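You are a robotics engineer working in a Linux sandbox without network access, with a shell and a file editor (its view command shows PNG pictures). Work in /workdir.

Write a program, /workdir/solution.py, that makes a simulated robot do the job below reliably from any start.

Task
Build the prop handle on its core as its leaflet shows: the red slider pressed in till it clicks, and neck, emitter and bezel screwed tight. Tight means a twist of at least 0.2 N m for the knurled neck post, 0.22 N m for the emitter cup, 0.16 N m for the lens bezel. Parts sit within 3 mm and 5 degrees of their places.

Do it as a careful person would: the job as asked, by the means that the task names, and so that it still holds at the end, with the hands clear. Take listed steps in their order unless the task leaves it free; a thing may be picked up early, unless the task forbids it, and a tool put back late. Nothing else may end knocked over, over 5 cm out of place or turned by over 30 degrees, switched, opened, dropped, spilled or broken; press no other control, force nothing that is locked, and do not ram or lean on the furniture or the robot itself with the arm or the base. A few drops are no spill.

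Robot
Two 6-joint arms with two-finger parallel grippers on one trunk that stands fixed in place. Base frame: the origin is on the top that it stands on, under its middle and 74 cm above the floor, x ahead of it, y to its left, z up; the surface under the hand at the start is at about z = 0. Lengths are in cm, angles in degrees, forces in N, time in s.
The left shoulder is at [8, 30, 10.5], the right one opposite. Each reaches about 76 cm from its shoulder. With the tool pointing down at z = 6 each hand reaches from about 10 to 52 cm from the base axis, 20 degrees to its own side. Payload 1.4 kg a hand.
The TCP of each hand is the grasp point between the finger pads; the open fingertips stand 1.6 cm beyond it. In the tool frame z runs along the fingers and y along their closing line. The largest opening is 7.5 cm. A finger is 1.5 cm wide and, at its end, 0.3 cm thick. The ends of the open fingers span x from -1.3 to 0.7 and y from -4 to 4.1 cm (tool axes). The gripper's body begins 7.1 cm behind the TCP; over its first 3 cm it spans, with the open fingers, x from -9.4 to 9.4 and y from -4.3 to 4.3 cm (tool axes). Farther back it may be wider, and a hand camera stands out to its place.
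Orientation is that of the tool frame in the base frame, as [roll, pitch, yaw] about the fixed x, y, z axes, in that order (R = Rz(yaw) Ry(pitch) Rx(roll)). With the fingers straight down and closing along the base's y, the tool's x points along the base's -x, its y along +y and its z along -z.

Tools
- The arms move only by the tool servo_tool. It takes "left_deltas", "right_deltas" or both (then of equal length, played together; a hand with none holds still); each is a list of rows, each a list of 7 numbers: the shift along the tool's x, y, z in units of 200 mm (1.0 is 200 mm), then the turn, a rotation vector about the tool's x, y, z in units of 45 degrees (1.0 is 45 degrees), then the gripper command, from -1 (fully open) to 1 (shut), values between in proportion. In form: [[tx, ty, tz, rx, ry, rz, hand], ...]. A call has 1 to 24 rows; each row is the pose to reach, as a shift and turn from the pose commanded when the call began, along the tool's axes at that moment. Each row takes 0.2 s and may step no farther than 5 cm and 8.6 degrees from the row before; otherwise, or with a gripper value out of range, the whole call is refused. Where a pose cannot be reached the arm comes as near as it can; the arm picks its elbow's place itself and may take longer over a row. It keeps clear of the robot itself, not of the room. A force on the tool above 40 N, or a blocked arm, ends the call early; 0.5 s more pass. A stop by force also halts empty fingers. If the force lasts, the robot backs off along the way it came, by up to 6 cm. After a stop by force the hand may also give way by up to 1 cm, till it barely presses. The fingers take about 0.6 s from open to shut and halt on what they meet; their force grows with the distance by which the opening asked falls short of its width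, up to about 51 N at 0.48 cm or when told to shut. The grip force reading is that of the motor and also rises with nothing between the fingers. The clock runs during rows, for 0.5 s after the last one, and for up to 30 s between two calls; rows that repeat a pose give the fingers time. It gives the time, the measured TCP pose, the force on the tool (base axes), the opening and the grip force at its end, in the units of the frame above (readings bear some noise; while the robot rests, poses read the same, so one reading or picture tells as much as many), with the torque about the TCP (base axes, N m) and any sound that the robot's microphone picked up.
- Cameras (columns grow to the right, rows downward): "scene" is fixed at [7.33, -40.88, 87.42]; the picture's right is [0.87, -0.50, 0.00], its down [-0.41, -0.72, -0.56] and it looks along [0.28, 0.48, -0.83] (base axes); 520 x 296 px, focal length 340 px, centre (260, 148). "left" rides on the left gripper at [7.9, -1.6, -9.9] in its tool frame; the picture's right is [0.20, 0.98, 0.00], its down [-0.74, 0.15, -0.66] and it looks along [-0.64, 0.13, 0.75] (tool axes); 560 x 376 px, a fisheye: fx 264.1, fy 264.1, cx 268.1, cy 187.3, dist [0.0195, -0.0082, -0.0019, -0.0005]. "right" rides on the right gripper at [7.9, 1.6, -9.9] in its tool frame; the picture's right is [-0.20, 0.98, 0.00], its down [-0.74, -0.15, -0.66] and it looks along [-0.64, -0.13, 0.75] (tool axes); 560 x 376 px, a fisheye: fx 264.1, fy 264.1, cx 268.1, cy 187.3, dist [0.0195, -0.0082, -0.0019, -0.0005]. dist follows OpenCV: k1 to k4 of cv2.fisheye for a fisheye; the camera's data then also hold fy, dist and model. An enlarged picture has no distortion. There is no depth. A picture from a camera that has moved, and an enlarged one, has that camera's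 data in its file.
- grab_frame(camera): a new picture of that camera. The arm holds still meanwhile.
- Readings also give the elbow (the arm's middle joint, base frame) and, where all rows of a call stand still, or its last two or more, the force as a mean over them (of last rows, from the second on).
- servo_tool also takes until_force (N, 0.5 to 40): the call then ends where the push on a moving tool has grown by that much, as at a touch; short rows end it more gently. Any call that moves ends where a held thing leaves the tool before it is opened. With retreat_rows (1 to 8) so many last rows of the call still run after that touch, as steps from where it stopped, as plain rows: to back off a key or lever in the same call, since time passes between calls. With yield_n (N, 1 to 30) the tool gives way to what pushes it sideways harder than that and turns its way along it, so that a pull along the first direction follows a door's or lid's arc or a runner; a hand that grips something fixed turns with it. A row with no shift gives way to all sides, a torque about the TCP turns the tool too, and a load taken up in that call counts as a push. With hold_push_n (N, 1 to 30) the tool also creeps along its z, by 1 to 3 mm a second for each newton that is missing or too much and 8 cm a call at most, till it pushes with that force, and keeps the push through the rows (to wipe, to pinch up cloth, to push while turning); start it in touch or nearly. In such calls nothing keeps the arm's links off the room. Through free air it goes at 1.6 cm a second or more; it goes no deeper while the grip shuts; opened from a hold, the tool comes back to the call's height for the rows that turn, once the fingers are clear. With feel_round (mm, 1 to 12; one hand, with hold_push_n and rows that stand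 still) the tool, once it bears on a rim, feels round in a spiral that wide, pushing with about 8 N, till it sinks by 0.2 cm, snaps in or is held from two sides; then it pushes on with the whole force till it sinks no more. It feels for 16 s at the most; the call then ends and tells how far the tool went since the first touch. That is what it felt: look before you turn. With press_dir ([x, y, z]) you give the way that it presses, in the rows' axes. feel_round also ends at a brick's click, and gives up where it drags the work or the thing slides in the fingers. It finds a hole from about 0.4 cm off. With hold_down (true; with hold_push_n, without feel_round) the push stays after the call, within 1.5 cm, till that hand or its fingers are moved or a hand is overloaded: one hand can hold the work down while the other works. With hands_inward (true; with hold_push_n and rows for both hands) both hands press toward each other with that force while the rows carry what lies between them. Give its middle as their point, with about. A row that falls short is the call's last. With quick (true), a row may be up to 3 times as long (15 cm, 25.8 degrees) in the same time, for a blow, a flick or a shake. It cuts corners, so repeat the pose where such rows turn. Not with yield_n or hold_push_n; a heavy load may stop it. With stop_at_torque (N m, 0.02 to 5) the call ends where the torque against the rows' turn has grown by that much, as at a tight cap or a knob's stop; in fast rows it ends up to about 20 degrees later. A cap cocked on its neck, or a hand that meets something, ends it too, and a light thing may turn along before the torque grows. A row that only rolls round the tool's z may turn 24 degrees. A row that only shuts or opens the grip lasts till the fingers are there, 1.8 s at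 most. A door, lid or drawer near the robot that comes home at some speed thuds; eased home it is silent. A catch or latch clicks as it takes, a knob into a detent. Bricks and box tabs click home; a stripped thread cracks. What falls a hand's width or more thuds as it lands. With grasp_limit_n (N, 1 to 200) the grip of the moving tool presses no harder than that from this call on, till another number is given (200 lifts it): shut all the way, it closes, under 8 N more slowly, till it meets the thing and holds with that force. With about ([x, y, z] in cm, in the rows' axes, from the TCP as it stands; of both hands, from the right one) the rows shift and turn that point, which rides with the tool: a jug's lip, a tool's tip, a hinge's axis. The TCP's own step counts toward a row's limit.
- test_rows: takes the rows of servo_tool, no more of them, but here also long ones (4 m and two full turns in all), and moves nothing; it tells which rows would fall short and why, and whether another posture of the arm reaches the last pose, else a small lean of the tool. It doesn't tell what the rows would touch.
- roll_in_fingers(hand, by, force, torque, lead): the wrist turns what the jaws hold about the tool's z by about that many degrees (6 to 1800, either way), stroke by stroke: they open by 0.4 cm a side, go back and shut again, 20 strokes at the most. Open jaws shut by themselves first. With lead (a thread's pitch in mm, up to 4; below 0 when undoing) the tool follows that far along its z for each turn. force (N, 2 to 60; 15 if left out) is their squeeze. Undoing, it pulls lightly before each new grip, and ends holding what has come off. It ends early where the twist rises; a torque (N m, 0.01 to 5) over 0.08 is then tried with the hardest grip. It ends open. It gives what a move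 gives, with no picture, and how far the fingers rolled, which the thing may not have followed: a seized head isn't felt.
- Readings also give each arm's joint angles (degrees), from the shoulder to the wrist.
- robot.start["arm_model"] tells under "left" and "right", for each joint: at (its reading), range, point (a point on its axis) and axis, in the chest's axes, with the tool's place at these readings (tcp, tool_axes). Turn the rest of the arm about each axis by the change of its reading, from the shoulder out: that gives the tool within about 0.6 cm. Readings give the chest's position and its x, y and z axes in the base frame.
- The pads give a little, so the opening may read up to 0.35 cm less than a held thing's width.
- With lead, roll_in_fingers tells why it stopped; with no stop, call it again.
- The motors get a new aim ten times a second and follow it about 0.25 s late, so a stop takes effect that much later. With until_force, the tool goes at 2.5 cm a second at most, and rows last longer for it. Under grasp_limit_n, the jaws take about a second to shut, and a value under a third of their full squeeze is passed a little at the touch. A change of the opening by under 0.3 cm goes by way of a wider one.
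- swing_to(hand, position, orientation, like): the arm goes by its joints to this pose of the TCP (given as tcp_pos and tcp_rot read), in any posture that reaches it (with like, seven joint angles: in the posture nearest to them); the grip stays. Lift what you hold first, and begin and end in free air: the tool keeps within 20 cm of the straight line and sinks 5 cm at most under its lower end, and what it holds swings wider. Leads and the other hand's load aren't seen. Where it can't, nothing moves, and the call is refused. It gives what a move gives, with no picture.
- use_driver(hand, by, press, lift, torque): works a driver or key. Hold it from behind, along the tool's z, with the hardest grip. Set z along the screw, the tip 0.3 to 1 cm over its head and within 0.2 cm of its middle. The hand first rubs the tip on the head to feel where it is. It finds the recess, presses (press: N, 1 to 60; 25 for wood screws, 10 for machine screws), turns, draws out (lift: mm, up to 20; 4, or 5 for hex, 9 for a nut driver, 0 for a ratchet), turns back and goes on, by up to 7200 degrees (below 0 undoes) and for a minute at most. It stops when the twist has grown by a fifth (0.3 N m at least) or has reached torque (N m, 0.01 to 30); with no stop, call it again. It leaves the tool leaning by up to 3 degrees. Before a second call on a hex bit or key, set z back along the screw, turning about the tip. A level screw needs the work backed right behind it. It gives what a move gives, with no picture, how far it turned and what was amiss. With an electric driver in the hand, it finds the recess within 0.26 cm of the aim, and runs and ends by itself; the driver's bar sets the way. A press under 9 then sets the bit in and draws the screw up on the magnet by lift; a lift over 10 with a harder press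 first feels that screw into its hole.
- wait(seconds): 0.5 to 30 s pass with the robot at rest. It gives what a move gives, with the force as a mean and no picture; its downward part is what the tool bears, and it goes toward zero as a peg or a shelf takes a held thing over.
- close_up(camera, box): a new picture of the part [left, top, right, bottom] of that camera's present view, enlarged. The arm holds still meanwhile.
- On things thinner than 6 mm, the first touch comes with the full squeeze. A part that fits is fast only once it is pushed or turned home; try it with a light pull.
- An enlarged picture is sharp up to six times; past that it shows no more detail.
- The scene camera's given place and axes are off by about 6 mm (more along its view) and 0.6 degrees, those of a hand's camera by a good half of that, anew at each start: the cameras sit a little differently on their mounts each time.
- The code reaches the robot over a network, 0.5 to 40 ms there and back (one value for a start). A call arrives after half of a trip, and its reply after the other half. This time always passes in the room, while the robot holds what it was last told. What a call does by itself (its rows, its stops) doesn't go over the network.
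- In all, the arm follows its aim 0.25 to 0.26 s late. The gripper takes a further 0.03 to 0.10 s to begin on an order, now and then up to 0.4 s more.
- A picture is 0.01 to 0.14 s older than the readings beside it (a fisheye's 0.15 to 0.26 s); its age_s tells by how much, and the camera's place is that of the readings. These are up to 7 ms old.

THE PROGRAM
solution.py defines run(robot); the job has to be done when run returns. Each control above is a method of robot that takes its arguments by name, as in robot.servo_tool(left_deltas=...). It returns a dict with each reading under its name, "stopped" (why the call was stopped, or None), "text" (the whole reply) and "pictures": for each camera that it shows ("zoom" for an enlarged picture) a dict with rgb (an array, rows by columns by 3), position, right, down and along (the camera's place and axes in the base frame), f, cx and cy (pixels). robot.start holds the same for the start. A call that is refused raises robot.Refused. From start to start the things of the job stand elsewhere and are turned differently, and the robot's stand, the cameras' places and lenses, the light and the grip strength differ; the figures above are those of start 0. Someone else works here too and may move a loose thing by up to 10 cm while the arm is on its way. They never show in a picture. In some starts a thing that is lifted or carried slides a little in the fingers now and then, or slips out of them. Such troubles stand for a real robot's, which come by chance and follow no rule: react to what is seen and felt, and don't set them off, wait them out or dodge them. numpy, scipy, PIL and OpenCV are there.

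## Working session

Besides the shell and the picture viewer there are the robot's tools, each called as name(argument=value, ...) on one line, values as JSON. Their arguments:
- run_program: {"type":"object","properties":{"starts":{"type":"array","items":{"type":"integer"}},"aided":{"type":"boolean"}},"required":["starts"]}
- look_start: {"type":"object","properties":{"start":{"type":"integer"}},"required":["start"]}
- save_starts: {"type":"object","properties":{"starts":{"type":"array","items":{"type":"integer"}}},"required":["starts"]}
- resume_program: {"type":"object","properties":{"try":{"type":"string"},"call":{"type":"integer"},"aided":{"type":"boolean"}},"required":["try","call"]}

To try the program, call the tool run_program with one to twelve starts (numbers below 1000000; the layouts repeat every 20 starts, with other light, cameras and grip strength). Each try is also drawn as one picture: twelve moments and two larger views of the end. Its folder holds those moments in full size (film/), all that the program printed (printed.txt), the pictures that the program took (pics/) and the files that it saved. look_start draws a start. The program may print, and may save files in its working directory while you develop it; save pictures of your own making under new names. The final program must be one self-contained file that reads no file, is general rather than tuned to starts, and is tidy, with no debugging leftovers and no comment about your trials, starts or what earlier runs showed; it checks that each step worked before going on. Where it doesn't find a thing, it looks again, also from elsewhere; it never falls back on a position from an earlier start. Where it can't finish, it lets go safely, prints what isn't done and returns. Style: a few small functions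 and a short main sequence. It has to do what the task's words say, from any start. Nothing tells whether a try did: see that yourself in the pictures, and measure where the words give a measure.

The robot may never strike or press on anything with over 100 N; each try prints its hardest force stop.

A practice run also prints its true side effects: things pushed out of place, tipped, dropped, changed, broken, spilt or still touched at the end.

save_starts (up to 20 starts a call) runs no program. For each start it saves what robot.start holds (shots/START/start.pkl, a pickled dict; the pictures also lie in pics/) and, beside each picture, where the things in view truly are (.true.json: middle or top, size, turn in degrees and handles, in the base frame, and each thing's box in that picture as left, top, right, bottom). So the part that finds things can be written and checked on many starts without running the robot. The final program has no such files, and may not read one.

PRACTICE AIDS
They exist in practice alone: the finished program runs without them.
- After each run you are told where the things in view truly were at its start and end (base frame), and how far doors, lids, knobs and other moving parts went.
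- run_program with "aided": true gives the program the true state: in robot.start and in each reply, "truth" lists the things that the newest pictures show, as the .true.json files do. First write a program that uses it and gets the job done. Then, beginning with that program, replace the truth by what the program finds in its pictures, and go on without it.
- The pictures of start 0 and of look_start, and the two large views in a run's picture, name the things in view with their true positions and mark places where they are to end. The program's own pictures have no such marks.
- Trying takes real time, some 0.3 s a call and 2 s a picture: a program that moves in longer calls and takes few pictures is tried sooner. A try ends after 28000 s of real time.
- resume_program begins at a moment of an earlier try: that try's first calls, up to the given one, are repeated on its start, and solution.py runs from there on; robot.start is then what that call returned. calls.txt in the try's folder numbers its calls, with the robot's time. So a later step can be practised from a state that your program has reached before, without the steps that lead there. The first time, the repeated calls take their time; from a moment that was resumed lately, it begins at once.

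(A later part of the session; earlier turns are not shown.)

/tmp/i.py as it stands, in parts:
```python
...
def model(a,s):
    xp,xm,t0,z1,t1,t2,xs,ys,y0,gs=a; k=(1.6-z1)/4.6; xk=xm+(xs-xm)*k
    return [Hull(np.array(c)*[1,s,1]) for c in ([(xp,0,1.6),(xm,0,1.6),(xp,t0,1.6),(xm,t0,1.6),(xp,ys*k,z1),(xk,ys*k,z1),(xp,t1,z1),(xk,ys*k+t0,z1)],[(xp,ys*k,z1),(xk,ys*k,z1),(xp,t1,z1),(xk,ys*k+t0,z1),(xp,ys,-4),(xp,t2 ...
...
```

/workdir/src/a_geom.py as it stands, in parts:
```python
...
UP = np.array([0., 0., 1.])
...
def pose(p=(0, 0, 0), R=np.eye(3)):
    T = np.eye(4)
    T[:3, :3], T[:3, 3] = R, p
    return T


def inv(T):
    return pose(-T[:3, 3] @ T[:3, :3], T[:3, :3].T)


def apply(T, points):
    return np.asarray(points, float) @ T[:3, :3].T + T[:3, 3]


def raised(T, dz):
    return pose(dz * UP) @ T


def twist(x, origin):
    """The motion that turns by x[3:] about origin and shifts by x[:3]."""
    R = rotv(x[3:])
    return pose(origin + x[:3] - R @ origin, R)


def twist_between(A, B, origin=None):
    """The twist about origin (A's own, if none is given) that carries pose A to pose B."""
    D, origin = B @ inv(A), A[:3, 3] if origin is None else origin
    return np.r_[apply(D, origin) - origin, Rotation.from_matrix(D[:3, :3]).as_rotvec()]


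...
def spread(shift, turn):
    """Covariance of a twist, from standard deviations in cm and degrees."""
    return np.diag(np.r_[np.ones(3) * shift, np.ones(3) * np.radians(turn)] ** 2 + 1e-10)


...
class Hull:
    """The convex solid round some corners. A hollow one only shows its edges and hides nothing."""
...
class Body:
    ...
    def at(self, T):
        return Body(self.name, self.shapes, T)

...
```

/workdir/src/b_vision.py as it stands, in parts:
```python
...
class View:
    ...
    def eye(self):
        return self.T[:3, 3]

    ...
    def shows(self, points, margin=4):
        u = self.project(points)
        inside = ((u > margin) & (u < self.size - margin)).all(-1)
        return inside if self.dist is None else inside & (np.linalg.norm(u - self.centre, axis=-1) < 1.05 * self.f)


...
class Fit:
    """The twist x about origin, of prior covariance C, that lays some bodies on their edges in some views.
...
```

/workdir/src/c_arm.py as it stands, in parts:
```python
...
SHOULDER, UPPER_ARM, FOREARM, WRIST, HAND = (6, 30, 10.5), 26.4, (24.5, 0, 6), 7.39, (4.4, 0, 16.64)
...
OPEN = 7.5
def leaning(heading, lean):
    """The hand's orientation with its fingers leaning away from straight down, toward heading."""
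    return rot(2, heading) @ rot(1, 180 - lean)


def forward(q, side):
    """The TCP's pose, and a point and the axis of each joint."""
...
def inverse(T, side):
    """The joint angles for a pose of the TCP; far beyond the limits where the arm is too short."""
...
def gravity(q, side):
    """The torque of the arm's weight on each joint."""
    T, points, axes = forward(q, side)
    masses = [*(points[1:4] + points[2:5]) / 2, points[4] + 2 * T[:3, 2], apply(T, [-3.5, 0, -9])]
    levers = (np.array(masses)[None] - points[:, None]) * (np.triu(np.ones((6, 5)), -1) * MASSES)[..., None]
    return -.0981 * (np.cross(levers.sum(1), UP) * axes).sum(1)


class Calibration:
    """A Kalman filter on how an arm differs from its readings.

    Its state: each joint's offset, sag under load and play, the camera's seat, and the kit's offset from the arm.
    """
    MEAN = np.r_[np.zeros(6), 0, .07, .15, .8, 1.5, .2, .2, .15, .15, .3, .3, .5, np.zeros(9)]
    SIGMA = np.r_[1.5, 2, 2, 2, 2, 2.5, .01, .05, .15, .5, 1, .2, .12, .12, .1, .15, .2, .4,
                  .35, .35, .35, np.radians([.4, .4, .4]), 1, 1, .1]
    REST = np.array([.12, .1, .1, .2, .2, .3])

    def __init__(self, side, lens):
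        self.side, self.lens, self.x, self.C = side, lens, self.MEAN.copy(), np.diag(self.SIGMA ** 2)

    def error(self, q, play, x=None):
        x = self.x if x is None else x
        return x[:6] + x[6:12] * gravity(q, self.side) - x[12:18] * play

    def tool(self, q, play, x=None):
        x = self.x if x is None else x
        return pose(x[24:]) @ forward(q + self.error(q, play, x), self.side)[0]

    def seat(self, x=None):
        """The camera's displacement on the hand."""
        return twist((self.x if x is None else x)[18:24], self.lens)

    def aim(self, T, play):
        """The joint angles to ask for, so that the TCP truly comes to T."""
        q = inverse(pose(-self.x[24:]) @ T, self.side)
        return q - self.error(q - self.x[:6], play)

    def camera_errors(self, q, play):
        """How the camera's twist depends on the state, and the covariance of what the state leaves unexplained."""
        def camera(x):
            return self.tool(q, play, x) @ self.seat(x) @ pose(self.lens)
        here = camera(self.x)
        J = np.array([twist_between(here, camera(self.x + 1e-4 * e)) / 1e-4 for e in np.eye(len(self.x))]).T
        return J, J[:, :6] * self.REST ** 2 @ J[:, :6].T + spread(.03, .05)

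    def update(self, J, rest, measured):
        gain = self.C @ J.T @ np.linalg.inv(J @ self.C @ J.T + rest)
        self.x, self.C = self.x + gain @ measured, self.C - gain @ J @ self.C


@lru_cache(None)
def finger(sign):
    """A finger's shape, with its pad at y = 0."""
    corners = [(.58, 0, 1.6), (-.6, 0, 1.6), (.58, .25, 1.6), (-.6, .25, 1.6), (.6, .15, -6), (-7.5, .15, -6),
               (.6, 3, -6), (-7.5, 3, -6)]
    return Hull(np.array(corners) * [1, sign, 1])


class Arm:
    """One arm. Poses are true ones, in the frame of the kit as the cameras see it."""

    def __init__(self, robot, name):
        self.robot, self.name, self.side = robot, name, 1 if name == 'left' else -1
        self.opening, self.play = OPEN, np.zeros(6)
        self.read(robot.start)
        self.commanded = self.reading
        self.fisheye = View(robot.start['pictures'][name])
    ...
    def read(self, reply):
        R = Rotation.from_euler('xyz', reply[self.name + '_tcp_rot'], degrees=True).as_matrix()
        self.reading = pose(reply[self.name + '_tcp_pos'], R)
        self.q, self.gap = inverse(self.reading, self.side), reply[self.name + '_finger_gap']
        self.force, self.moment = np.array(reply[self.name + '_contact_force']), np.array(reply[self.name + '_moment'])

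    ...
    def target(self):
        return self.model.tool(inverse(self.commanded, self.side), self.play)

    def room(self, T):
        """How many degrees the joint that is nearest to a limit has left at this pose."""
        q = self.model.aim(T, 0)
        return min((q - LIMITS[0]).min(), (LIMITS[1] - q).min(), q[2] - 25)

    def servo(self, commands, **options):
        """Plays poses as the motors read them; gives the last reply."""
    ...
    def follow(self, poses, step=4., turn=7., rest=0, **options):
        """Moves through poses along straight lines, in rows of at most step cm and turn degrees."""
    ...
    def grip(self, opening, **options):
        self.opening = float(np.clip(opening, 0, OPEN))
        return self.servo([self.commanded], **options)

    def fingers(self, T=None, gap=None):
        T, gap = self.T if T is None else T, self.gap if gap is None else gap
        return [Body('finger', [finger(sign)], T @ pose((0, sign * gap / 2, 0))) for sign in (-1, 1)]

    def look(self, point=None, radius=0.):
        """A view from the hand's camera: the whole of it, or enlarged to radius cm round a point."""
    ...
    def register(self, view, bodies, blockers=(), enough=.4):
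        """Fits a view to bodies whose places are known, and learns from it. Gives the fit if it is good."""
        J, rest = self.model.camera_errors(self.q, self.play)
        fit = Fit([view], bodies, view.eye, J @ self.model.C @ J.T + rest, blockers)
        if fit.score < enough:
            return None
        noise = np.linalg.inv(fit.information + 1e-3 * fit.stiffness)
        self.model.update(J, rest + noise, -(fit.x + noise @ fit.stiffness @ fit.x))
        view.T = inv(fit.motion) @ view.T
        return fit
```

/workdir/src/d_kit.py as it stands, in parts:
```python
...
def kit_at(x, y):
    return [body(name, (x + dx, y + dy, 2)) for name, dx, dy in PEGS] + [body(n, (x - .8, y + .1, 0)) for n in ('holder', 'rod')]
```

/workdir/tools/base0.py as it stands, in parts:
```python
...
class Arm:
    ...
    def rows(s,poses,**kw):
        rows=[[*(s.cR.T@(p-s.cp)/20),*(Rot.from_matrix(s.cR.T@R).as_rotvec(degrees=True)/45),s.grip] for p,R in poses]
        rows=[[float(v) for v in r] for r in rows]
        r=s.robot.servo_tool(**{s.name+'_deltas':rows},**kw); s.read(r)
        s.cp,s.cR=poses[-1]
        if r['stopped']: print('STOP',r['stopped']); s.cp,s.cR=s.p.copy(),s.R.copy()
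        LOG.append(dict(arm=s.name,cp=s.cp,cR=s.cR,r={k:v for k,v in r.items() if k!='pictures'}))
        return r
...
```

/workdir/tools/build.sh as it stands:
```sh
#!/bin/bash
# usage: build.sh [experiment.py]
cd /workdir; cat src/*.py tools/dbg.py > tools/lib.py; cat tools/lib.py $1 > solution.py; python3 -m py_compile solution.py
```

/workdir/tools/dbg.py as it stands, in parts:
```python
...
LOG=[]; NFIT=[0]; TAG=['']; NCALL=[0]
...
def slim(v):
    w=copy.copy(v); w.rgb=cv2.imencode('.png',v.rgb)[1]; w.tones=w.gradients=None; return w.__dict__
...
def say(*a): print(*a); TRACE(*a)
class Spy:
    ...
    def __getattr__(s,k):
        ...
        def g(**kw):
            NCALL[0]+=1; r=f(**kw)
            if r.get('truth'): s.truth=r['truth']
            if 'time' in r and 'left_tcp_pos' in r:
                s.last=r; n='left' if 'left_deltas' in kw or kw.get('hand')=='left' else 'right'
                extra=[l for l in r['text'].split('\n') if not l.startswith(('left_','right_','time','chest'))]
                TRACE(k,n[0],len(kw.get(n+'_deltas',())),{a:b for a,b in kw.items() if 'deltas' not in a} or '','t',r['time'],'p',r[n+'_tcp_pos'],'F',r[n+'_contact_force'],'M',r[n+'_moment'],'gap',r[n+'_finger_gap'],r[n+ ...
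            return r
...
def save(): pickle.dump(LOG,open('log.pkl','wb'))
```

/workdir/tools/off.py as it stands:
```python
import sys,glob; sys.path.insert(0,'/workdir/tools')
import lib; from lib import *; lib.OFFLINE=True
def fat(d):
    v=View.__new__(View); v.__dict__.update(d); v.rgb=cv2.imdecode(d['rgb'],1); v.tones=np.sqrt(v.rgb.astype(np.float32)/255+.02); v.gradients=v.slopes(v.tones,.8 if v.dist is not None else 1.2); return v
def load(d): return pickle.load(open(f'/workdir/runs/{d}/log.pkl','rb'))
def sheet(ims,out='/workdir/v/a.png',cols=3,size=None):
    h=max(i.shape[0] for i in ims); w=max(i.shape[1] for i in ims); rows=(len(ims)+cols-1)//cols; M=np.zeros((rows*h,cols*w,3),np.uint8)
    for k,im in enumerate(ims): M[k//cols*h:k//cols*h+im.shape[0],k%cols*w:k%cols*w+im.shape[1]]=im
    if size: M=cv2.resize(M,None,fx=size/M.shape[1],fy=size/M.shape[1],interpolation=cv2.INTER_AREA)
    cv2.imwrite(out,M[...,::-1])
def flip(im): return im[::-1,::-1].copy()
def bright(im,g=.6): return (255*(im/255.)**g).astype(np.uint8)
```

View /workdir/v/a.png

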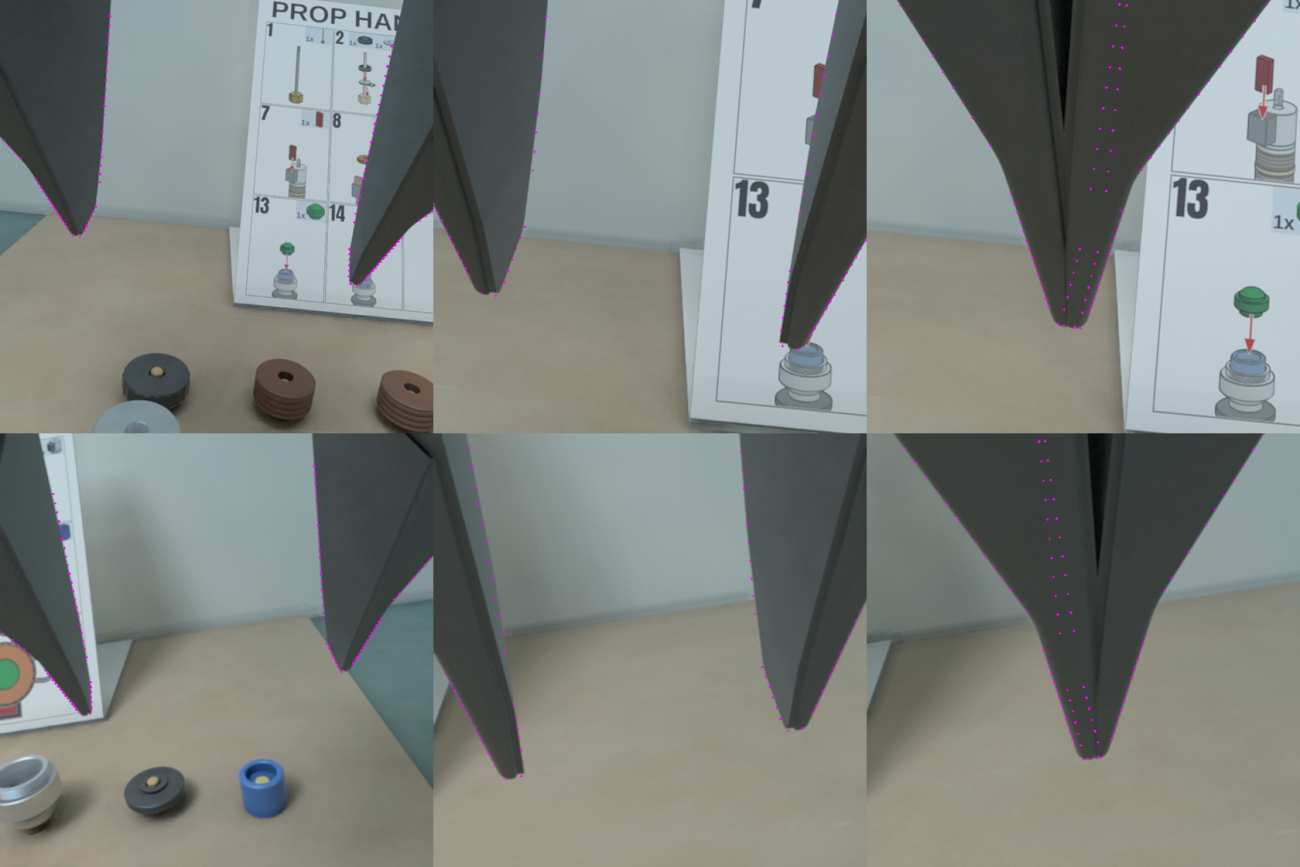

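```bash
cd /workdir; export OMP_NUM_THREADS=1 OPENBLAS_NUM_THREADS=1; python3 - <<'E'
import re
p='src/c_arm.py'; s=open(p).read()
a=s.index('@lru_cache(None)\ndef finger'); b=s.index('class Arm:')
s=s[:a]+'''@lru_cache(None)
def finger(sign):
    """A finger's shapes, with the tip of its pad at y = 0: a thin wedge and the rib behind it."""
    wedge = [(.66, 0, 1.6), (-.65, 0, 1.6), (.66, .29, 1.6), (-.65, .29, 1.6),
             (.66, .23, -6), (-6.9, .23, -6), (.66, 1.6, -6), (-6.9, .6, -6)]
    rib = [(.66, .04, .6), (-1.3, .04, .6), (.66, .23, -6), (-6.5, .23, -6), (.66, 2.77, -6), (-6.5, 2.3, -6)]
    return [Hull(np.array(corners) * [1, sign, 1]) for corners in (wedge, rib)]


'''+s[b:]
s=s.replace("[finger(sign)]","finger(sign)")
open(p,'w').write(s)
E
tools/build.sh; cat > /tmp/j.py <<'E'
import sys; sys.path.insert(0,'tools')
from off import *
kit=kit_at(34.3,4); res={}
for st in (0,5,10):
    E=[e for e in load(f'010_start{st}') if e['kind']=='cal' and e['ok']]
    V=[fat(e['view']) for e in E]
    for i,b in enumerate(kit):
        vs=[v for v in V if v.shows(b.p+[0,0,2],20) and np.linalg.norm(v.eye-b.p)<32][:14]
        f=Fit(vs,[b],b.p+[0,0,4*(b.name=='rod')],spread(.15,[1.5,1.5,.01]),[o for o in kit if o is not b and np.linalg.norm(o.p-b.p)<13],guesses=1)
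        res.setdefault(i,[]).append(np.r_[f.x[:3],np.degrees(f.x[3:5]),f.score,len(vs)])
for i,b in enumerate(kit): print(b.name,b.p,np.mean(res[i],0),np.std(res[i],0)[:5])
E
time python3 /tmp/j.py
```

```text
belt ring [34.3 15.   2. ] [ 0.03  0.03  0.1   0.09  0.71  0.74 14.  ] [0.01 0.   0.01 0.07 0.23]
collar [42.1 30.   2. ] [-0.05 -0.    0.01 -0.11 -0.4   0.78 14.  ] [0.01 0.   0.   0.15 0.15]
leather ring [26.5 22.5  2. ] [-0.06  0.07  0.   -0.18 -0.14  0.71 14.  ] [0.   0.01 0.01 0.09 0.05]
leather ring [42.1 15.   2. ] [-0.06  0.05  0.07 -0.42 -0.72  0.86 14.  ] [0.01 0.01 0.01 0.02 0.03]
leather ring [34.3 22.5  2. ] [-0.07  0.06  0.04 -0.16 -0.9   0.72 14.  ] [0.01 0.01 0.   0.09 0.03]
leather ring [42.1 22.5  2. ] [-0.07  0.03  0.05 -0.18 -0.99  0.84 14.  ] [0.01 0.01 0.01 0.05 0.06]
brass spacer [34.3 37.5  2. ] [ 0.   -0.    0.02 -0.67  0.79  0.78 14.  ] [0.   0.   0.01 0.21 0.15]
brass spacer [26.5 30.   2. ] [-0.01 -0.01  0.06 -1.12  0.97  0.86 14.  ] [0.   0.   0.01 0.13 0.12]
brass spacer [26.5 15.   2. ] [ 0.04  0.02  0.03  0.74  0.83  0.81 14.  ] [0.01 0.   0.   0.15 0.26]
housing [34.3 30.   2. ] [ 0.11 -0.02 -0.04 -0.42 -1.51  0.53 14.  ] [0.01 0.01 0.01 0.17 0.09]
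copper ring [ 26.5 -22.6   2. ] [-0.05  0.06  0.02 -1.6  -2.19  0.6  14.  ] [0.07 0.05 0.08 0.73 0.73]
small fin [26.5 -7.   2. ] [-0.02  0.01 -0.01  0.06  0.46  0.69 14.  ] [0.01 0.02 0.01 0.12 0.12]
medium fin [ 42.1 -22.6   2. ] [ 0.01 -0.01 -0.03  0.24  0.52  0.67 14.  ] [0.01 0.01 0.02 0.11 0.04]
large fin [34.3 -7.   2. ] [ 0.01  0.02 -0.03  0.29  0.3   0.68 14.  ] [0.02 0.01 0.01 0.05 0.19]
neck [ 34.3 -14.8   2. ] [ 0.    0.01  0.11 -0.31  0.52  0.73 14.  ] [0.01 0.01 0.02 0.12 0.16]
cup [ 42.1 -14.8   2. ] [ 0.05  0.03  0.01  0.51 -1.07  0.62 14.  ] [0.   0.01 0.01 0.11 0.1 ]
holder [33.5  4.1  0. ] [ 0.01  0.   -0.09  0.39 -0.02  0.61  9.  ] [0.01 0.04 0.05 0.39 0.17]
rod [33.5  4.1  0. ] [-0.   -0.03 -0.08 -0.09 -0.04  0.78  9.  ] [0.   0.   0.1  0.02 0.03]
real	0m33.982s
user	0m30.839s
sys	0m2.946s
```

```bash
cd /workdir; python3 - <<'E'
p='src/c_arm.py'; s=open(p).read()
a=s.index('class Calibration:'); b=s.index('@lru_cache(None)\ndef finger')
s=s[:a]+'''class Calibration:
    """A Kalman filter on how an arm differs from its readings.

    Its state: each joint's offset, sag under load and play, the camera's seat, and the kit's place from the arm.
    """
    MEAN = np.r_[np.zeros(6), 0, .05, .1, .55, .65, .3, .1, .07, .07, .07, .04, .04, np.zeros(12)]
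    SIGMA = np.r_[1.5, 2, 2, 2, 2, 2.5, .001, .03, .04, .15, .3, .1, np.full(6, .04),
                  .35, .35, .35, np.radians([.35, .35, .35]), 1, 1, .2, np.radians([.2, .5, .01])]
    REST = np.array([.06, .06, .06, .12, .12, .15])

    def __init__(self, side, lens):
        self.side, self.lens, self.x, self.C = side, lens, self.MEAN.copy(), np.diag(self.SIGMA ** 2)

    def error(self, q, play, x):
        return x[:6] + x[6:12] * gravity(q, self.side) - x[12:18] * play

    def stand(self, x):
        return twist(x[24:], np.array(SHOULDER) * [1, self.side, 1])

    def tool(self, q, play, x=None):
        x = self.x if x is None else x
        return self.stand(x) @ forward(q + self.error(q, play, x), self.side)[0]

    def seat(self, x=None):
        """The camera's displacement on the hand."""
        return twist((self.x if x is None else x)[18:24], self.lens)

    def aim(self, T, play):
        """The joint angles to ask for, so that the TCP truly comes to T."""
        q = inverse(inv(self.stand(self.x)) @ T, self.side)
        return q - self.error(q - self.x[:6], play, self.x)

    def camera_errors(self, q, play):
        """How the camera's twist depends on the state, and the covariance of what the state leaves unexplained."""
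        def camera(x):
            return self.tool(q, play, x) @ self.seat(x) @ pose(self.lens)
        here = camera(self.x)
        J = np.array([twist_between(here, camera(self.x + 1e-4 * e)) / 1e-4 for e in np.eye(len(self.x))]).T
        return J, J[:, :6] * self.REST ** 2 @ J[:, :6].T + spread(.04, .08)

    def learn(self, J, rest, fit):
        """Takes in a fit of bodies to a view: the camera is off by the opposite twist."""
        noise = np.linalg.inv(fit.information + 1e-3 * fit.stiffness)
        gain = self.C @ J.T @ np.linalg.inv(J @ self.C @ J.T + rest + noise)
        self.x, self.C = self.x - gain @ (fit.x + noise @ fit.stiffness @ fit.x), self.C - gain @ J @ self.C


'''+s[b:]
s=s.replace('''        noise = np.linalg.inv(fit.information + 1e-3 * fit.stiffness)
        self.model.update(J, rest + noise, -(fit.x + noise @ fit.stiffness @ fit.x))
''','''        self.model.learn(J, rest, fit)
''')
s=s.rstrip()+'''

    def find_fingers(self):
        """Learns the camera's seat from where it sees the open fingers."""
        view = self.look(apply(self.T, [0, 0, 0]), 5.5)
        view.T = inv(self.T) @ view.T
        J, rest = np.eye(len(self.model.x))[18:24], spread(.02, .3)
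        fit = Fit([view], self.fingers(np.eye(4)), view.eye, J @ self.model.C @ J.T)
        if fit.score > .3:
            self.model.learn(J, rest, fit)
        return fit.score > .3


'''
open(p,'w').write(s)
E
cat > exp/common.py <<'E'
PAD=1.1
def cal(A,kit,K):
    s=A.side
    A.follow([pose([30,28*s,14],leaning(0,30))],rest=3); A.find_fingers()
    for x,y,z,h,l in [(4,20,10,0,0),(2,17,9,-45,15),(-4,22,8,10,35),(-5,26,17,-20,20),(0,14,21,-45,40),(-2,24,10,-60,35)]:
        T=pose([K[0]+x,K[1]+y*s-(2 if s<0 else 0),z],leaning(h*s,l))
        if A.room(T)<2: say('skip',T[:3,3]); continue
        A.follow([T],rest=3); A.register(A.look(),kit,A.fingers())
def grasp(part,h,heading,lean): return pose(part.p+h*UP,leaning(heading,lean))@pose((0,0,-PAD))
def pick(A,part,h,heading,lean,width,others,force=200):
    G=grasp(part,h,heading,lean); A.opening=min(OPEN,width+2)
    A.follow([raised(G,7),raised(G,3)],rest=3); A.register(A.look(),others+[part],A.fingers())
    A.follow([G],step=2,rest=2); hold=inv(A.T)@part.T
    A.grip(0,grasp_limit_n=force); A.servo([A.commanded]*2,grasp_limit_n=force)
    A.follow([raised(G,3)],step=1.5); return hold
def measure(A,B,part,hold,stack,point,radius=3.5):
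    held=part.at(A.T@hold); F=A.fingers()+B.fingers(); views=[]
    for arm in (A,B):
        v=arm.look(point,radius); arm.register(v,stack,F+[held],enough=.25); views.append(v)
    R=A.T[:3,:3]; C=spread([.2,.1,.2],[1.5,2,1.5]); Q=np.kron(np.eye(2),R)
    fit=Fit(views,[held],apply(A.T,[0,0,PAD]),Q@C@Q.T,F+stack)
    return inv(A.T)@fit.motion@held.T
def truth(robot,name,near):
    ts=robot.truth; ts=ts['things'] if isinstance(ts,dict) and 'things' in ts else ts
    ts=[t for t in ts if name in t['name']]
    if ts: t=min(ts,key=lambda t:np.linalg.norm(np.array(t['centre'])-near)); return (t['centre'],t['yaw'],t['tilt'])
def align(A,B,part,hold,stack,goal,point,robot,name):
    for k in range(3):
        A.follow([goal@inv(hold)],step=3,rest=3)
        hold=measure(A,B,part,hold,stack,point); x=twist_between(goal,A.T@hold)
        say(part.name,'off',x[:3],np.degrees(x[3:]),truth(robot,name,point))
        if np.abs(x[:2]).max()<.06 and np.abs(np.degrees(x[3:5])).max()<1: break
    return hold
E
cat > exp/e1.py <<'E'
def run(robot):
    robot=Spy(robot); K=(34.3,4); kit=kit_at(*K); L,R=Arm(robot,'left'),Arm(robot,'right')
    cal(L,kit,K); cal(R,kit,K); core=kit[-1].p; stack=kit[-2:]; rest=kit[:-2]
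    R.follow([pose(core+[-6,-9,24],leaning(55,50))],rest=3)
    top=3.9
    for i,name,h,w,H in ((0,'belt',.25,3.3,.5),(1,'collar',.4,3.8,1),(2,'leather',.6,3.3,1.6),(8,'brass',.25,3.4,.5)):
        part=kit[i]; rest.remove(part); TAG[0]=name
        hold=pick(L,part,h,-18,40,w,rest+stack); say('gap',L.gap)
        goal=pose(core+19.7*UP); L.follow([pose([*(L.T[:2,3]*.7+[core[0]*.3,core[1]*.3+2]),21],leaning(-18,40)),raised(goal,1)@inv(hold)])
        hold=align(L,R,part,hold,stack,goal,core+19.3*UP,robot,name)
        r=L.follow([pose(core+17.5*UP)@inv(hold)],step=.4,until_force=6); say('down',r['stopped'],(L.T@hold)[:3,3],L.force)
        if r['stopped']: break
        r=L.follow([pose(core+max(top,10.5)*UP)@inv(hold)],step=1,until_force=10); say('down',r['stopped'],(L.T@hold)[:3,3],L.force)
        v=R.look(core+8*UP,6); LOG.append(dict(view=slim(v)))
        r=L.grip(w+1.5); say(r['text'].split('\n')[-3:]); L.follow([L.target@pose((0,0,-3.5)),pose([core[0]-6,core[1]+8,15],leaning(-18,40))],rest=2)
        v=R.look(core+5*UP,4); LOG.append(dict(view=slim(v))); say(truth(robot,name,core))
        stack.append(part.at(pose(core+top*UP))); top+=H
    save()
E
cat exp/common.py exp/e1.py > /tmp/x.py; tools/build.sh /tmp/x.py
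```

```text
(no output)
```

run_program(starts=[0], aided=true)

```text
start 0: the program ran to its end; ended at 58 s after 46 calls; force stops 0; side effects: prop belt ring is still touched; picture: runs/011_start0/film.png
truly, at the start (base frame, cm): belt ring middle [34.3, 14.1, 2.3], turned -90.0 degrees; ribbed collar middle [42.1, 30.0, 2.5], turned -90.0 degrees; leather grip ring middle [26.5, 22.5, 2.8], turned -90.0 degrees; brass spacer middle [34.3, 37.5, 2.3], turned -90.0 degrees; leather grip ring middle [42.1, 15.0, 2.8], turned -90.0 degrees; brass spacer middle [26.5, 30.0, 2.3], turned -90.0 degrees; leather grip ring middle [34.3, 22.5, 2.8], turned -90.0 degrees; brass spacer middle [26.5, 15.0, 2.3], turned -90.0 degrees; leather grip ring middle [42.1, 22.5, 2.8], turned -90.0 degrees; switch housing middle [33.6, 30.0, 4.1], turned -90.0 degrees; copper ring middle [26.5, -22.6, 2.4], turned -90.0 degrees; small cooling fin middle [26.5, -7.0, 2.5], turned -90.0 degrees; medium cooling fin middle [42.1, -22.6, 2.5], turned -90.0 degrees; large cooling fin middle [34.3, -7.0, 2.5], turned -90.0 degrees; lamp module middle [51.5, -21.6, 2.4], turned 124.0 degrees; green lens middle [46.7, 0.0, 2.2], turned 127.0 degrees
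truly, at the end (base frame, cm): belt ring middle [34.3, 3.1, 20.3], turned -19.0 degrees; ribbed collar middle [42.0, 30.0, 2.5], turned -90.0 degrees; leather grip ring middle [26.4, 22.5, 2.8], turned -90.0 degrees; brass spacer middle [34.2, 37.5, 2.3], turned -90.0 degrees; leather grip ring middle [42.0, 15.0, 2.8], turned -90.0 degrees; brass spacer middle [26.4, 30.0, 2.3], turned -90.0 degrees; leather grip ring middle [34.2, 22.5, 2.8], turned -90.0 degrees; brass spacer middle [26.4, 15.0, 2.3], turned -90.0 degrees; leather grip ring middle [42.0, 22.5, 2.8], turned -90.0 degrees; switch housing middle [33.5, 30.0, 4.1], turned -90.0 degrees; copper ring middle [26.5, -22.6, 2.4], turned -90.0 degrees; small cooling fin middle [26.4, -7.0, 2.5], turned -90.0 degrees; medium cooling fin middle [42.1, -22.6, 2.5], turned -90.0 degrees; large cooling fin middle [34.2, -7.0, 2.5], turned -90.0 degrees; lamp module middle [51.5, -21.6, 2.4], turned 124.0 degrees; green lens middle [46.6, 0.0, 2.2], turned 127.0 degrees
gap 0.45
belt ring off [ 0.17 -0.28  0.55] [-0.28 -1.08  0.06] ([33.8, 3.3, 20.3], -19.0, 90)
belt ring off [ 0.24 -0.3   0.5 ] [-0.85 -1.96  0.19] ([33.9, 3.3, 20.3], -19.0, 90)
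belt ring off [ 0.24 -0.27  0.58] [-2.34 -2.59  0.23] ([33.9, 3.3, 20.3], -19.0, 89)
down stopped in row 3 (left hand): the force on the tool changed by as much as was asked; the commanded pose now lies on the row's line, as far along as the tool got [34.02  3.59 20.36] [-1.7  0.7 -0.8]
```

```bash
cd /workdir; cat runs/011_start0/trace.txt | cut -c1-260 | sed -n '1,6p;28,52p'; ls runs/011_start0 runs/011_start0/fits | head -30
```

```text
[1] servo_tool l 8  t 2.2 p [30.32, 27.94, 14.44] F [1.5, 0.4, -0.1] M [-0.02, 0.01, -0.03] gap 7.5 0.1 |  left joints allow a turn about the tool's z of: [130.0, -120.0]
[2] fit 0 2 bodies s=0.45 x=[ 0.39 -0.11  0.05] [-0.22 -0.39  0.  ] cpu 0.1
[3] servo_tool l 8  t 4.4 p [38.39, 23.92, 10.42] F [-1.3, 0.2, -1.0] M [0.03, -0.02, -0.02] gap 7.5 0.1 |  left joints allow a turn about the tool's z of: [130.0, -110.0]
[4] fit 1 18 bodies s=0.63 x=[ 0.18 -0.7  -0.22] [1.5  1.93 2.63] cpu 0.2
[5] servo_tool l 10  t 7.2 p [36.3, 20.95, 8.8] F [0.0, 0.3, 0.2] M [0.0, 0.0, 0.03] gap 7.5 0.2 |  left joints allow a turn about the tool's z of: [90.0, -150.0]
[6] fit 2 18 bodies s=0.58 x=[-0.07 -0.02  0.14] [-0.16  0.16  0.18] cpu 0.3
[28] fit 13 18 bodies s=0.64 x=[0.02 0.06 0.02] [-0.26 -0.06  0.12] cpu 0.3
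[29] servo_tool r 9  t 37.7 p [27.32, -4.75, 24.21] F [-1.8, 0.1, 0.1] M [-0.01, -0.01, 0.0] gap 7.49 0.0 |  right joints allow a turn about the tool's z of: [130.0, -110.0]
[30] servo_tool l 11  t 40.4 p [33.6, 15.03, 6.21] F [-0.1, 0.0, 0.0] M [0.04, -0.02, 0.01] gap 5.29 0.0 |  left joints allow a turn about the tool's z of: [140.0, -110.0]
[31] fit 14 18 bodies s=0.59 x=[-0.02  0.03  0.08] [-0.18 -0.03  0.27] cpu 0.3
[32] servo_tool l 4  t 42.1 p [33.64, 14.88, 3.18] F [1.0, 0.0, 0.3] M [-0.04, 0.02, -0.01] gap 5.29 0.0 |  left joints allow a turn about the tool's z of: [140.0, -110.0]
[33] servo_tool l 1 {'grasp_limit_n': 200} t 47.6 p [33.79, 14.91, 3.36] F [-2.4, 0.8, 5.5] M [0.03, 0.0, -0.02] gap 2.16 51.4 |  left joints allow a turn about the tool's z of: [140.0, -110.0]
[34] servo_tool l 2 {'grasp_limit_n': 200} t 48.5 p [33.79, 14.91, 3.36] F [-3.0, 1.9, 4.1] M [0.02, 0.0, 0.01] gap 2.16 51.3 |  left joints allow a turn about the tool's z of: [140.0, -110.0]
[35] servo_tool l 3  t 49.6 p [33.6, 14.85, 6.14] F [-0.2, -0.5, -0.9] M [-0.09, -0.04, 0.01] gap 0.45 50.9 |  left joints allow a turn about the tool's z of: [140.0, -110.0]
[35] gap 0.45
[36] servo_tool l 7  t 51.5 p [32.7, 3.98, 22.44] F [-0.6, 0.7, -1.7] M [-0.02, -0.03, -0.02] gap 0.45 50.8 |  left joints allow a turn about the tool's z of: [50.0, -90.0]
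[37] servo_tool l 4  t 52.8 p [32.92, 3.76, 21.63] F [0.4, -0.4, 3.0] M [-0.02, 0.01, 0.02] gap 0.45 50.9 |  left joints allow a turn about the tool's z of: [50.0, -90.0]
[38] fit 15 2 bodies s=0.41 x=[ 0.03 -0.01  0.01] [ 0.02 -0.07  0.  ] cpu 0.1
[39] fit 16 2 bodies s=0.34 x=[ 0.24 -0.1   0.07] [ 0.15 -0.37 -0.54] cpu 0.1
[39] fit 17 belt ring s=0.08 x=[ 0.07  0.04 -0.02] [ 0.5  -0.47  0.04] cpu 0.1
[39] belt ring off [ 0.17 -0.28  0.55] [-0.28 -1.08  0.06] ([33.8, 3.3, 20.3], -19.0, 90)
[40] servo_tool l 4  t 54.4 p [33.01, 3.79, 21.64] F [0.4, -0.8, 3.6] M [0.02, -0.01, -0.02] gap 0.45 51.2 |  left joints allow a turn about the tool's z of: [50.0, -90.0]
[41] fit 18 2 bodies s=0.40 x=[0.03 0.   0.03] [ 0.01 -0.08  0.01] cpu 0.1
[42] fit 19 2 bodies s=0.35 x=[ 0.06 -0.13 -0.13] [-0.42  0.1  -0.27] cpu 0.1
[42] fit 20 belt ring s=0.08 x=[-0.02 -0.03 -0.06] [-0.42 -0.79 -0.02] cpu 0.1
[42] belt ring off [ 0.24 -0.3   0.5 ] [-0.85 -1.96  0.19] ([33.9, 3.3, 20.3], -19.0, 90)
[43] servo_tool l 4  t 56.1 p [33.09, 3.88, 21.61] F [-0.4, 0.3, 2.9] M [0.01, -0.03, 0.01] gap 0.45 50.9 |  left joints allow a turn about the tool's z of: [50.0, -90.0]
[44] fit 21 2 bodies s=0.39 x=[ 0.01 -0.    0.01] [ 0.03 -0.05 -0.  ] cpu 0.1
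[45] fit 22 2 bodies s=0.38 x=[ 0.03 -0.09 -0.1 ] [-0.33  0.11 -0.17] cpu 0.1
[45] fit 23 belt ring s=0.05 x=[-0.06 -0.01  0.07] [-1.2  -1.39 -0.  ] cpu 0.1
[45] belt ring off [ 0.24 -0.27  0.58] [-2.34 -2.59  0.23] ([33.9, 3.3, 20.3], -19.0, 89)
runs/011_start0:
calls.txt
film
film.png
fits
log.pkl
pics
printed.txt
solution.py
trace.txt

runs/011_start0/fits:
000.jpg
000.pkl
001.jpg
001.pkl
002.jpg
002.pkl
003.jpg
003.pkl
004.jpg
004.pkl
005.jpg
005.pkl
006.jpg
006.pkl
007.jpg
007.pkl
008.jpg
008.pkl
```

View /workdir/runs/011_start0/film.png

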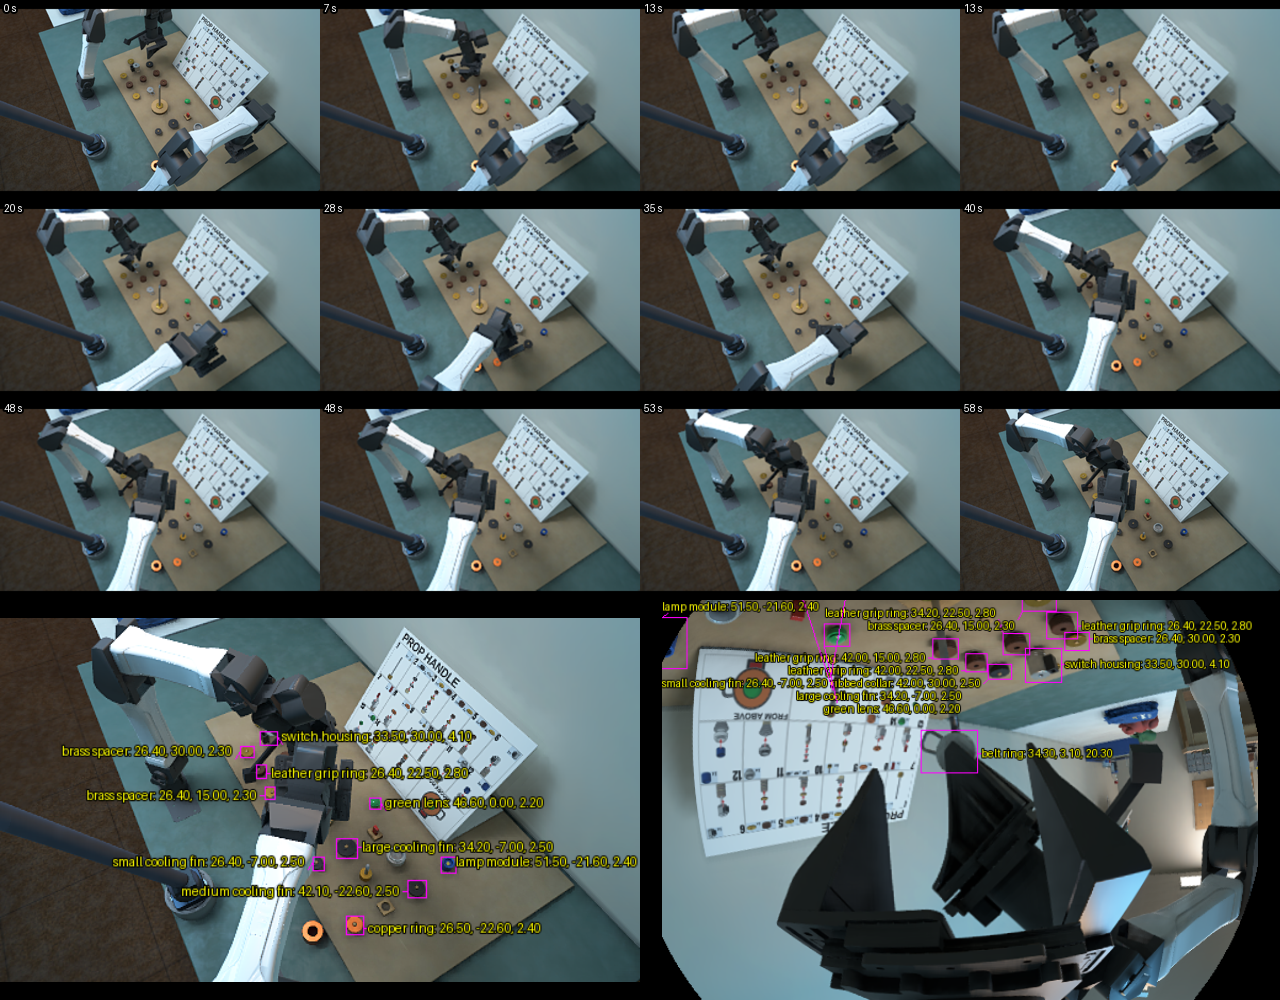

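```bash
cd /workdir; cat > tools/fits.py <<'E'
import sys,cv2,numpy as np
# fits.py run n1 n2 ...  -> v/a.png
d=sys.argv[1]; ims=[cv2.imread(f'/workdir/runs/{d}/fits/{int(n):03d}.jpg') for n in sys.argv[2:]]
W=1680; rows=[[]]
for im in ims:
    if sum(i.shape[1] for i in rows[-1])+im.shape[1]>W: rows.append([])
    rows[-1].append(im)
out=[]
for r in rows:
    h=max(i.shape[0] for i in r); x=np.hstack([np.pad(i,((0,h-i.shape[0]),(0,0),(0,0))) for i in r]); out.append(x)
w=max(o.shape[1] for o in out)
cv2.imwrite('/workdir/v/a.png',np.vstack([np.pad(o,((0,0),(0,w-o.shape[1]),(0,0))) for o in out]))
E
python3 tools/fits.py 011_start0 0 15 16
```

```text
(no output)
```

View /workdir/v/a.png

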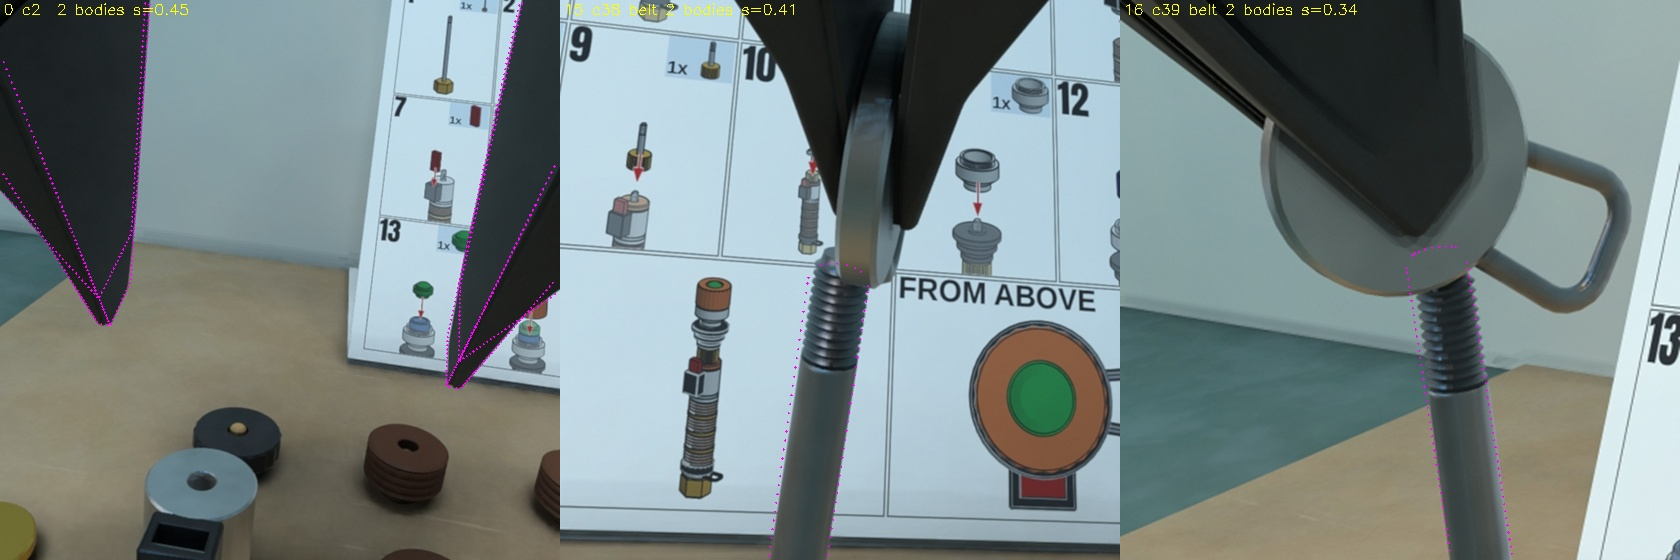

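```bash
cd /workdir; sed -i "s/if not l.startswith(('left_','right_','time','chest'))/if not l.startswith(('left_','right_','time','chest')) and 'joints allow' not in l/" tools/dbg.py
cat > exp/e1.py <<'E'
def run(robot):
    robot=Spy(robot); K=(34.3,4); kit=kit_at(*K); L,R=Arm(robot,'left'),Arm(robot,'right')
    cal(L,kit,K); cal(R,kit,K); core=kit[-1].p; stack=kit[-2:]; rest=kit[:-2]
    R.follow([pose(core+[-12,-11,21],leaning(45,58))],rest=3)
    for z in (17.5,12,4): LOG.append(dict(tag='rod',view=slim(R.look(core+z*UP,2.5+2*(z==4)))))
    top=3.9
    for i,name,h,w,H,hd in ((0,'belt',.25,3.3,.5,-72),(1,'collar',.4,3.8,1,-54),(2,'leather',.6,3.3,1.6,-54),(8,'brass',.25,3.4,.5,-54)):
        part=kit[i]; rest.remove(part); TAG[0]=name
        hold=pick(L,part,h,hd,40,w,rest+stack); say('gap',L.gap)
        goal=pose(core+19.7*UP); L.follow([pose([*(L.T[:2,3]*.7+[core[0]*.3,core[1]*.3+2]),21],leaning(hd,40)),raised(goal,1)@inv(hold)])
        hold=align(L,R,part,hold,stack,goal,core+19.3*UP,robot,name)
        LOG.append(dict(tag=name,T=L.T@hold,view=slim(R.look(core+19.7*UP,2.5))))
        r=L.follow([pose(core+17.5*UP)@inv(hold)],step=.4,until_force=6); say('down',r['stopped'],(L.T@hold)[:3,3],L.force)
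        if r['stopped']: break
        r=L.follow([pose(core+max(top,10.5)*UP)@inv(hold)],step=1,until_force=10); say('down',r['stopped'],(L.T@hold)[:3,3],L.force)
        v=R.look(core+14*UP,7); LOG.append(dict(tag='low',view=slim(v)))
        r=L.grip(w+1.5); L.follow([L.target@pose((0,0,-3.5)),pose([core[0]-5,core[1]+9,15],leaning(hd,40))],rest=2)
        v=R.look(core+5*UP,4); LOG.append(dict(tag='stack',view=slim(v))); say(truth(robot,name,core))
        stack.append(part.at(pose(core+top*UP))); top+=H
    save()
E
cat exp/common.py exp/e1.py > /tmp/x.py; tools/build.sh /tmp/x.py
```

```text
(no output)
```

run_program(starts=[0], aided=true)

```text
start 0: the program ran to its end; ended at 56 s after 50 calls; force stops 0; side effects: prop belt ring is still touched; picture: runs/012_start0/film.png
truly, at the start (base frame, cm): belt ring middle [34.3, 14.1, 2.3], turned -90.0 degrees; ribbed collar middle [42.1, 30.0, 2.5], turned -90.0 degrees; leather grip ring middle [26.5, 22.5, 2.8], turned -90.0 degrees; brass spacer middle [34.3, 37.5, 2.3], turned -90.0 degrees; leather grip ring middle [42.1, 15.0, 2.8], turned -90.0 degrees; brass spacer middle [26.5, 30.0, 2.3], turned -90.0 degrees; leather grip ring middle [34.3, 22.5, 2.8], turned -90.0 degrees; brass spacer middle [26.5, 15.0, 2.3], turned -90.0 degrees; leather grip ring middle [42.1, 22.5, 2.8], turned -90.0 degrees; switch housing middle [33.6, 30.0, 4.1], turned -90.0 degrees; copper ring middle [26.5, -22.6, 2.4], turned -90.0 degrees; small cooling fin middle [26.5, -7.0, 2.5], turned -90.0 degrees; medium cooling fin middle [42.1, -22.6, 2.5], turned -90.0 degrees; large cooling fin middle [34.3, -7.0, 2.5], turned -90.0 degrees; lamp module middle [51.5, -21.6, 2.4], turned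 124.0 degrees; green lens middle [46.7, 0.0, 2.2], turned 127.0 degrees
truly, at the end (base frame, cm): belt ring middle [33.6, 3.0, 19.4], turned -90.0 degrees; ribbed collar middle [42.1, 30.0, 2.5], turned -90.0 degrees; leather grip ring middle [26.5, 22.5, 2.8], turned -90.0 degrees; brass spacer middle [34.3, 37.5, 2.3], turned -90.0 degrees; leather grip ring middle [42.1, 15.0, 2.8], turned -90.0 degrees; brass spacer middle [26.5, 30.0, 2.3], turned -90.0 degrees; leather grip ring middle [34.3, 22.5, 2.8], turned -90.0 degrees; brass spacer middle [26.5, 15.0, 2.3], turned -90.0 degrees; leather grip ring middle [42.1, 22.5, 2.8], turned -90.0 degrees; switch housing middle [33.6, 30.0, 4.1], turned -90.0 degrees; copper ring middle [26.5, -22.6, 2.4], turned -90.0 degrees; small cooling fin middle [26.5, -7.0, 2.5], turned -90.0 degrees; medium cooling fin middle [42.1, -22.6, 2.5], turned -90.0 degrees; large cooling fin middle [34.3, -7.0, 2.5], turned -90.0 degrees; lamp module middle [51.5, -21.6, 2.4], turned 124.0 degrees; green lens middle [46.7, 0.0, 2.2], turned 127.0 degrees
gap 3.38
belt ring off [-0.36 -0.28  0.22] [ 3.36  1.81 -0.09] ([33.1, 2.8, 20.1], -90.0, 1)
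belt ring off [-0.15 -0.03 -0.03] [-3.66 -1.29 -0.  ] ([33.4, 3.2, 20.0], -90.0, 3)
belt ring off [ 0.22 -0.14  0.29] [-1.72  0.62  0.19] ([33.7, 3.3, 20.1], -89.0, 1)
down stopped in row 5 (left hand): the force on the tool changed by as much as was asked; the commanded pose now lies on the row's line, as far along as the tool got [33.77  3.71 19.27] [-0.9  0.6 -1. ]
```

```bash
cd /workdir; cat runs/012_start0/trace.txt | cut -c1-200 | sed -n '34,60p'; python3 tools/fits.py 012_start0 16 17 19 20 22 23
```

```text
[37] servo_tool l 2 {'grasp_limit_n': 200} t 45.9 p [33.98, 15.63, 2.93] F [0.7, -0.5, 0.7] M [-0.01, -0.02, -0.01] gap 3.38 51.2 |  
[38] servo_tool l 3  t 47.0 p [33.89, 15.64, 5.85] F [-0.6, -0.2, -1.3] M [-0.03, -0.05, 0.01] gap 3.38 51.0 |  
[38] gap 3.38
[39] servo_tool l 7  t 48.9 p [32.83, 4.6, 22.2] F [-1.4, 0.7, -2.0] M [0.02, 0.02, -0.02] gap 3.38 51.0 |  
[40] servo_tool l 4  t 50.2 p [33.02, 4.56, 21.06] F [0.1, -0.6, 0.8] M [0.04, 0.0, 0.02] gap 3.38 51.3 |  
[41] fit 15 2 bodies s=0.65 x=[0.22 0.03 0.03] [-0.05 -0.21  0.12] cpu 0.1
[42] fit 16 2 bodies s=0.48 x=[ 0.12 -0.11 -0.1 ] [-0.12  0.04 -0.22] cpu 0.1
[42] fit 17 belt ring s=0.38 x=[-0.26 -0.17  0.02] [ 3.12  1.5  -0.12] cpu 0.1
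[42] belt ring off [-0.36 -0.28  0.22] [ 3.36  1.81 -0.09] ([33.1, 2.8, 20.1], -90.0, 1)
[43] servo_tool l 4  t 52.0 p [33.32, 4.94, 20.81] F [0.4, -0.6, 0.9] M [0.01, 0.02, -0.01] gap 3.38 50.8 |  
[44] fit 18 2 bodies s=0.62 x=[0.05 0.01 0.06] [-0.13 -0.15  0.04] cpu 0.1
[45] fit 19 2 bodies s=0.48 x=[ 0.05 -0.03 -0.05] [-0.09  0.02 -0.11] cpu 0.1
[45] fit 20 belt ring s=0.54 x=[-0.08 -0.02 -0.02] [-3.96 -1.63 -0.03] cpu 0.2
[45] belt ring off [-0.15 -0.03 -0.03] [-3.66 -1.29 -0.  ] ([33.4, 3.2, 20.0], -90.0, 3)
[46] servo_tool l 4  t 53.7 p [33.47, 4.93, 21.03] F [-1.6, 0.6, -1.0] M [0.0, 0.02, -0.02] gap 3.38 50.8 |  
[47] fit 21 2 bodies s=0.55 x=[-0.03 -0.01 -0.06] [ 0.07  0.16 -0.02] cpu 0.1
[48] fit 22 2 bodies s=0.49 x=[ 0.03 -0.01 -0.03] [-0.06  0.02 -0.08] cpu 0.1
[48] fit 23 belt ring s=0.40 x=[ 0.19 -0.17  0.1 ] [-1.25  0.49  0.09] cpu 0.2
[48] belt ring off [ 0.22 -0.14  0.29] [-1.72  0.62  0.19] ([33.7, 3.3, 20.1], -89.0, 1)
[50] servo_tool l 6 {'until_force': 6} t 55.7 p [33.51, 4.63, 20.31] F [-0.9, 0.6, -1.0] M [-0.07, -0.05, 0.0] gap 3.38 50.8 | stopped in row 5 (left hand): the force on the tool changed by as much as
[50] down stopped in row 5 (left hand): the force on the tool changed by as much as was asked; the commanded pose now lies on the row's line, as far along as the tool got [33.77  3.71 19.27] [-0.9  0.
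```

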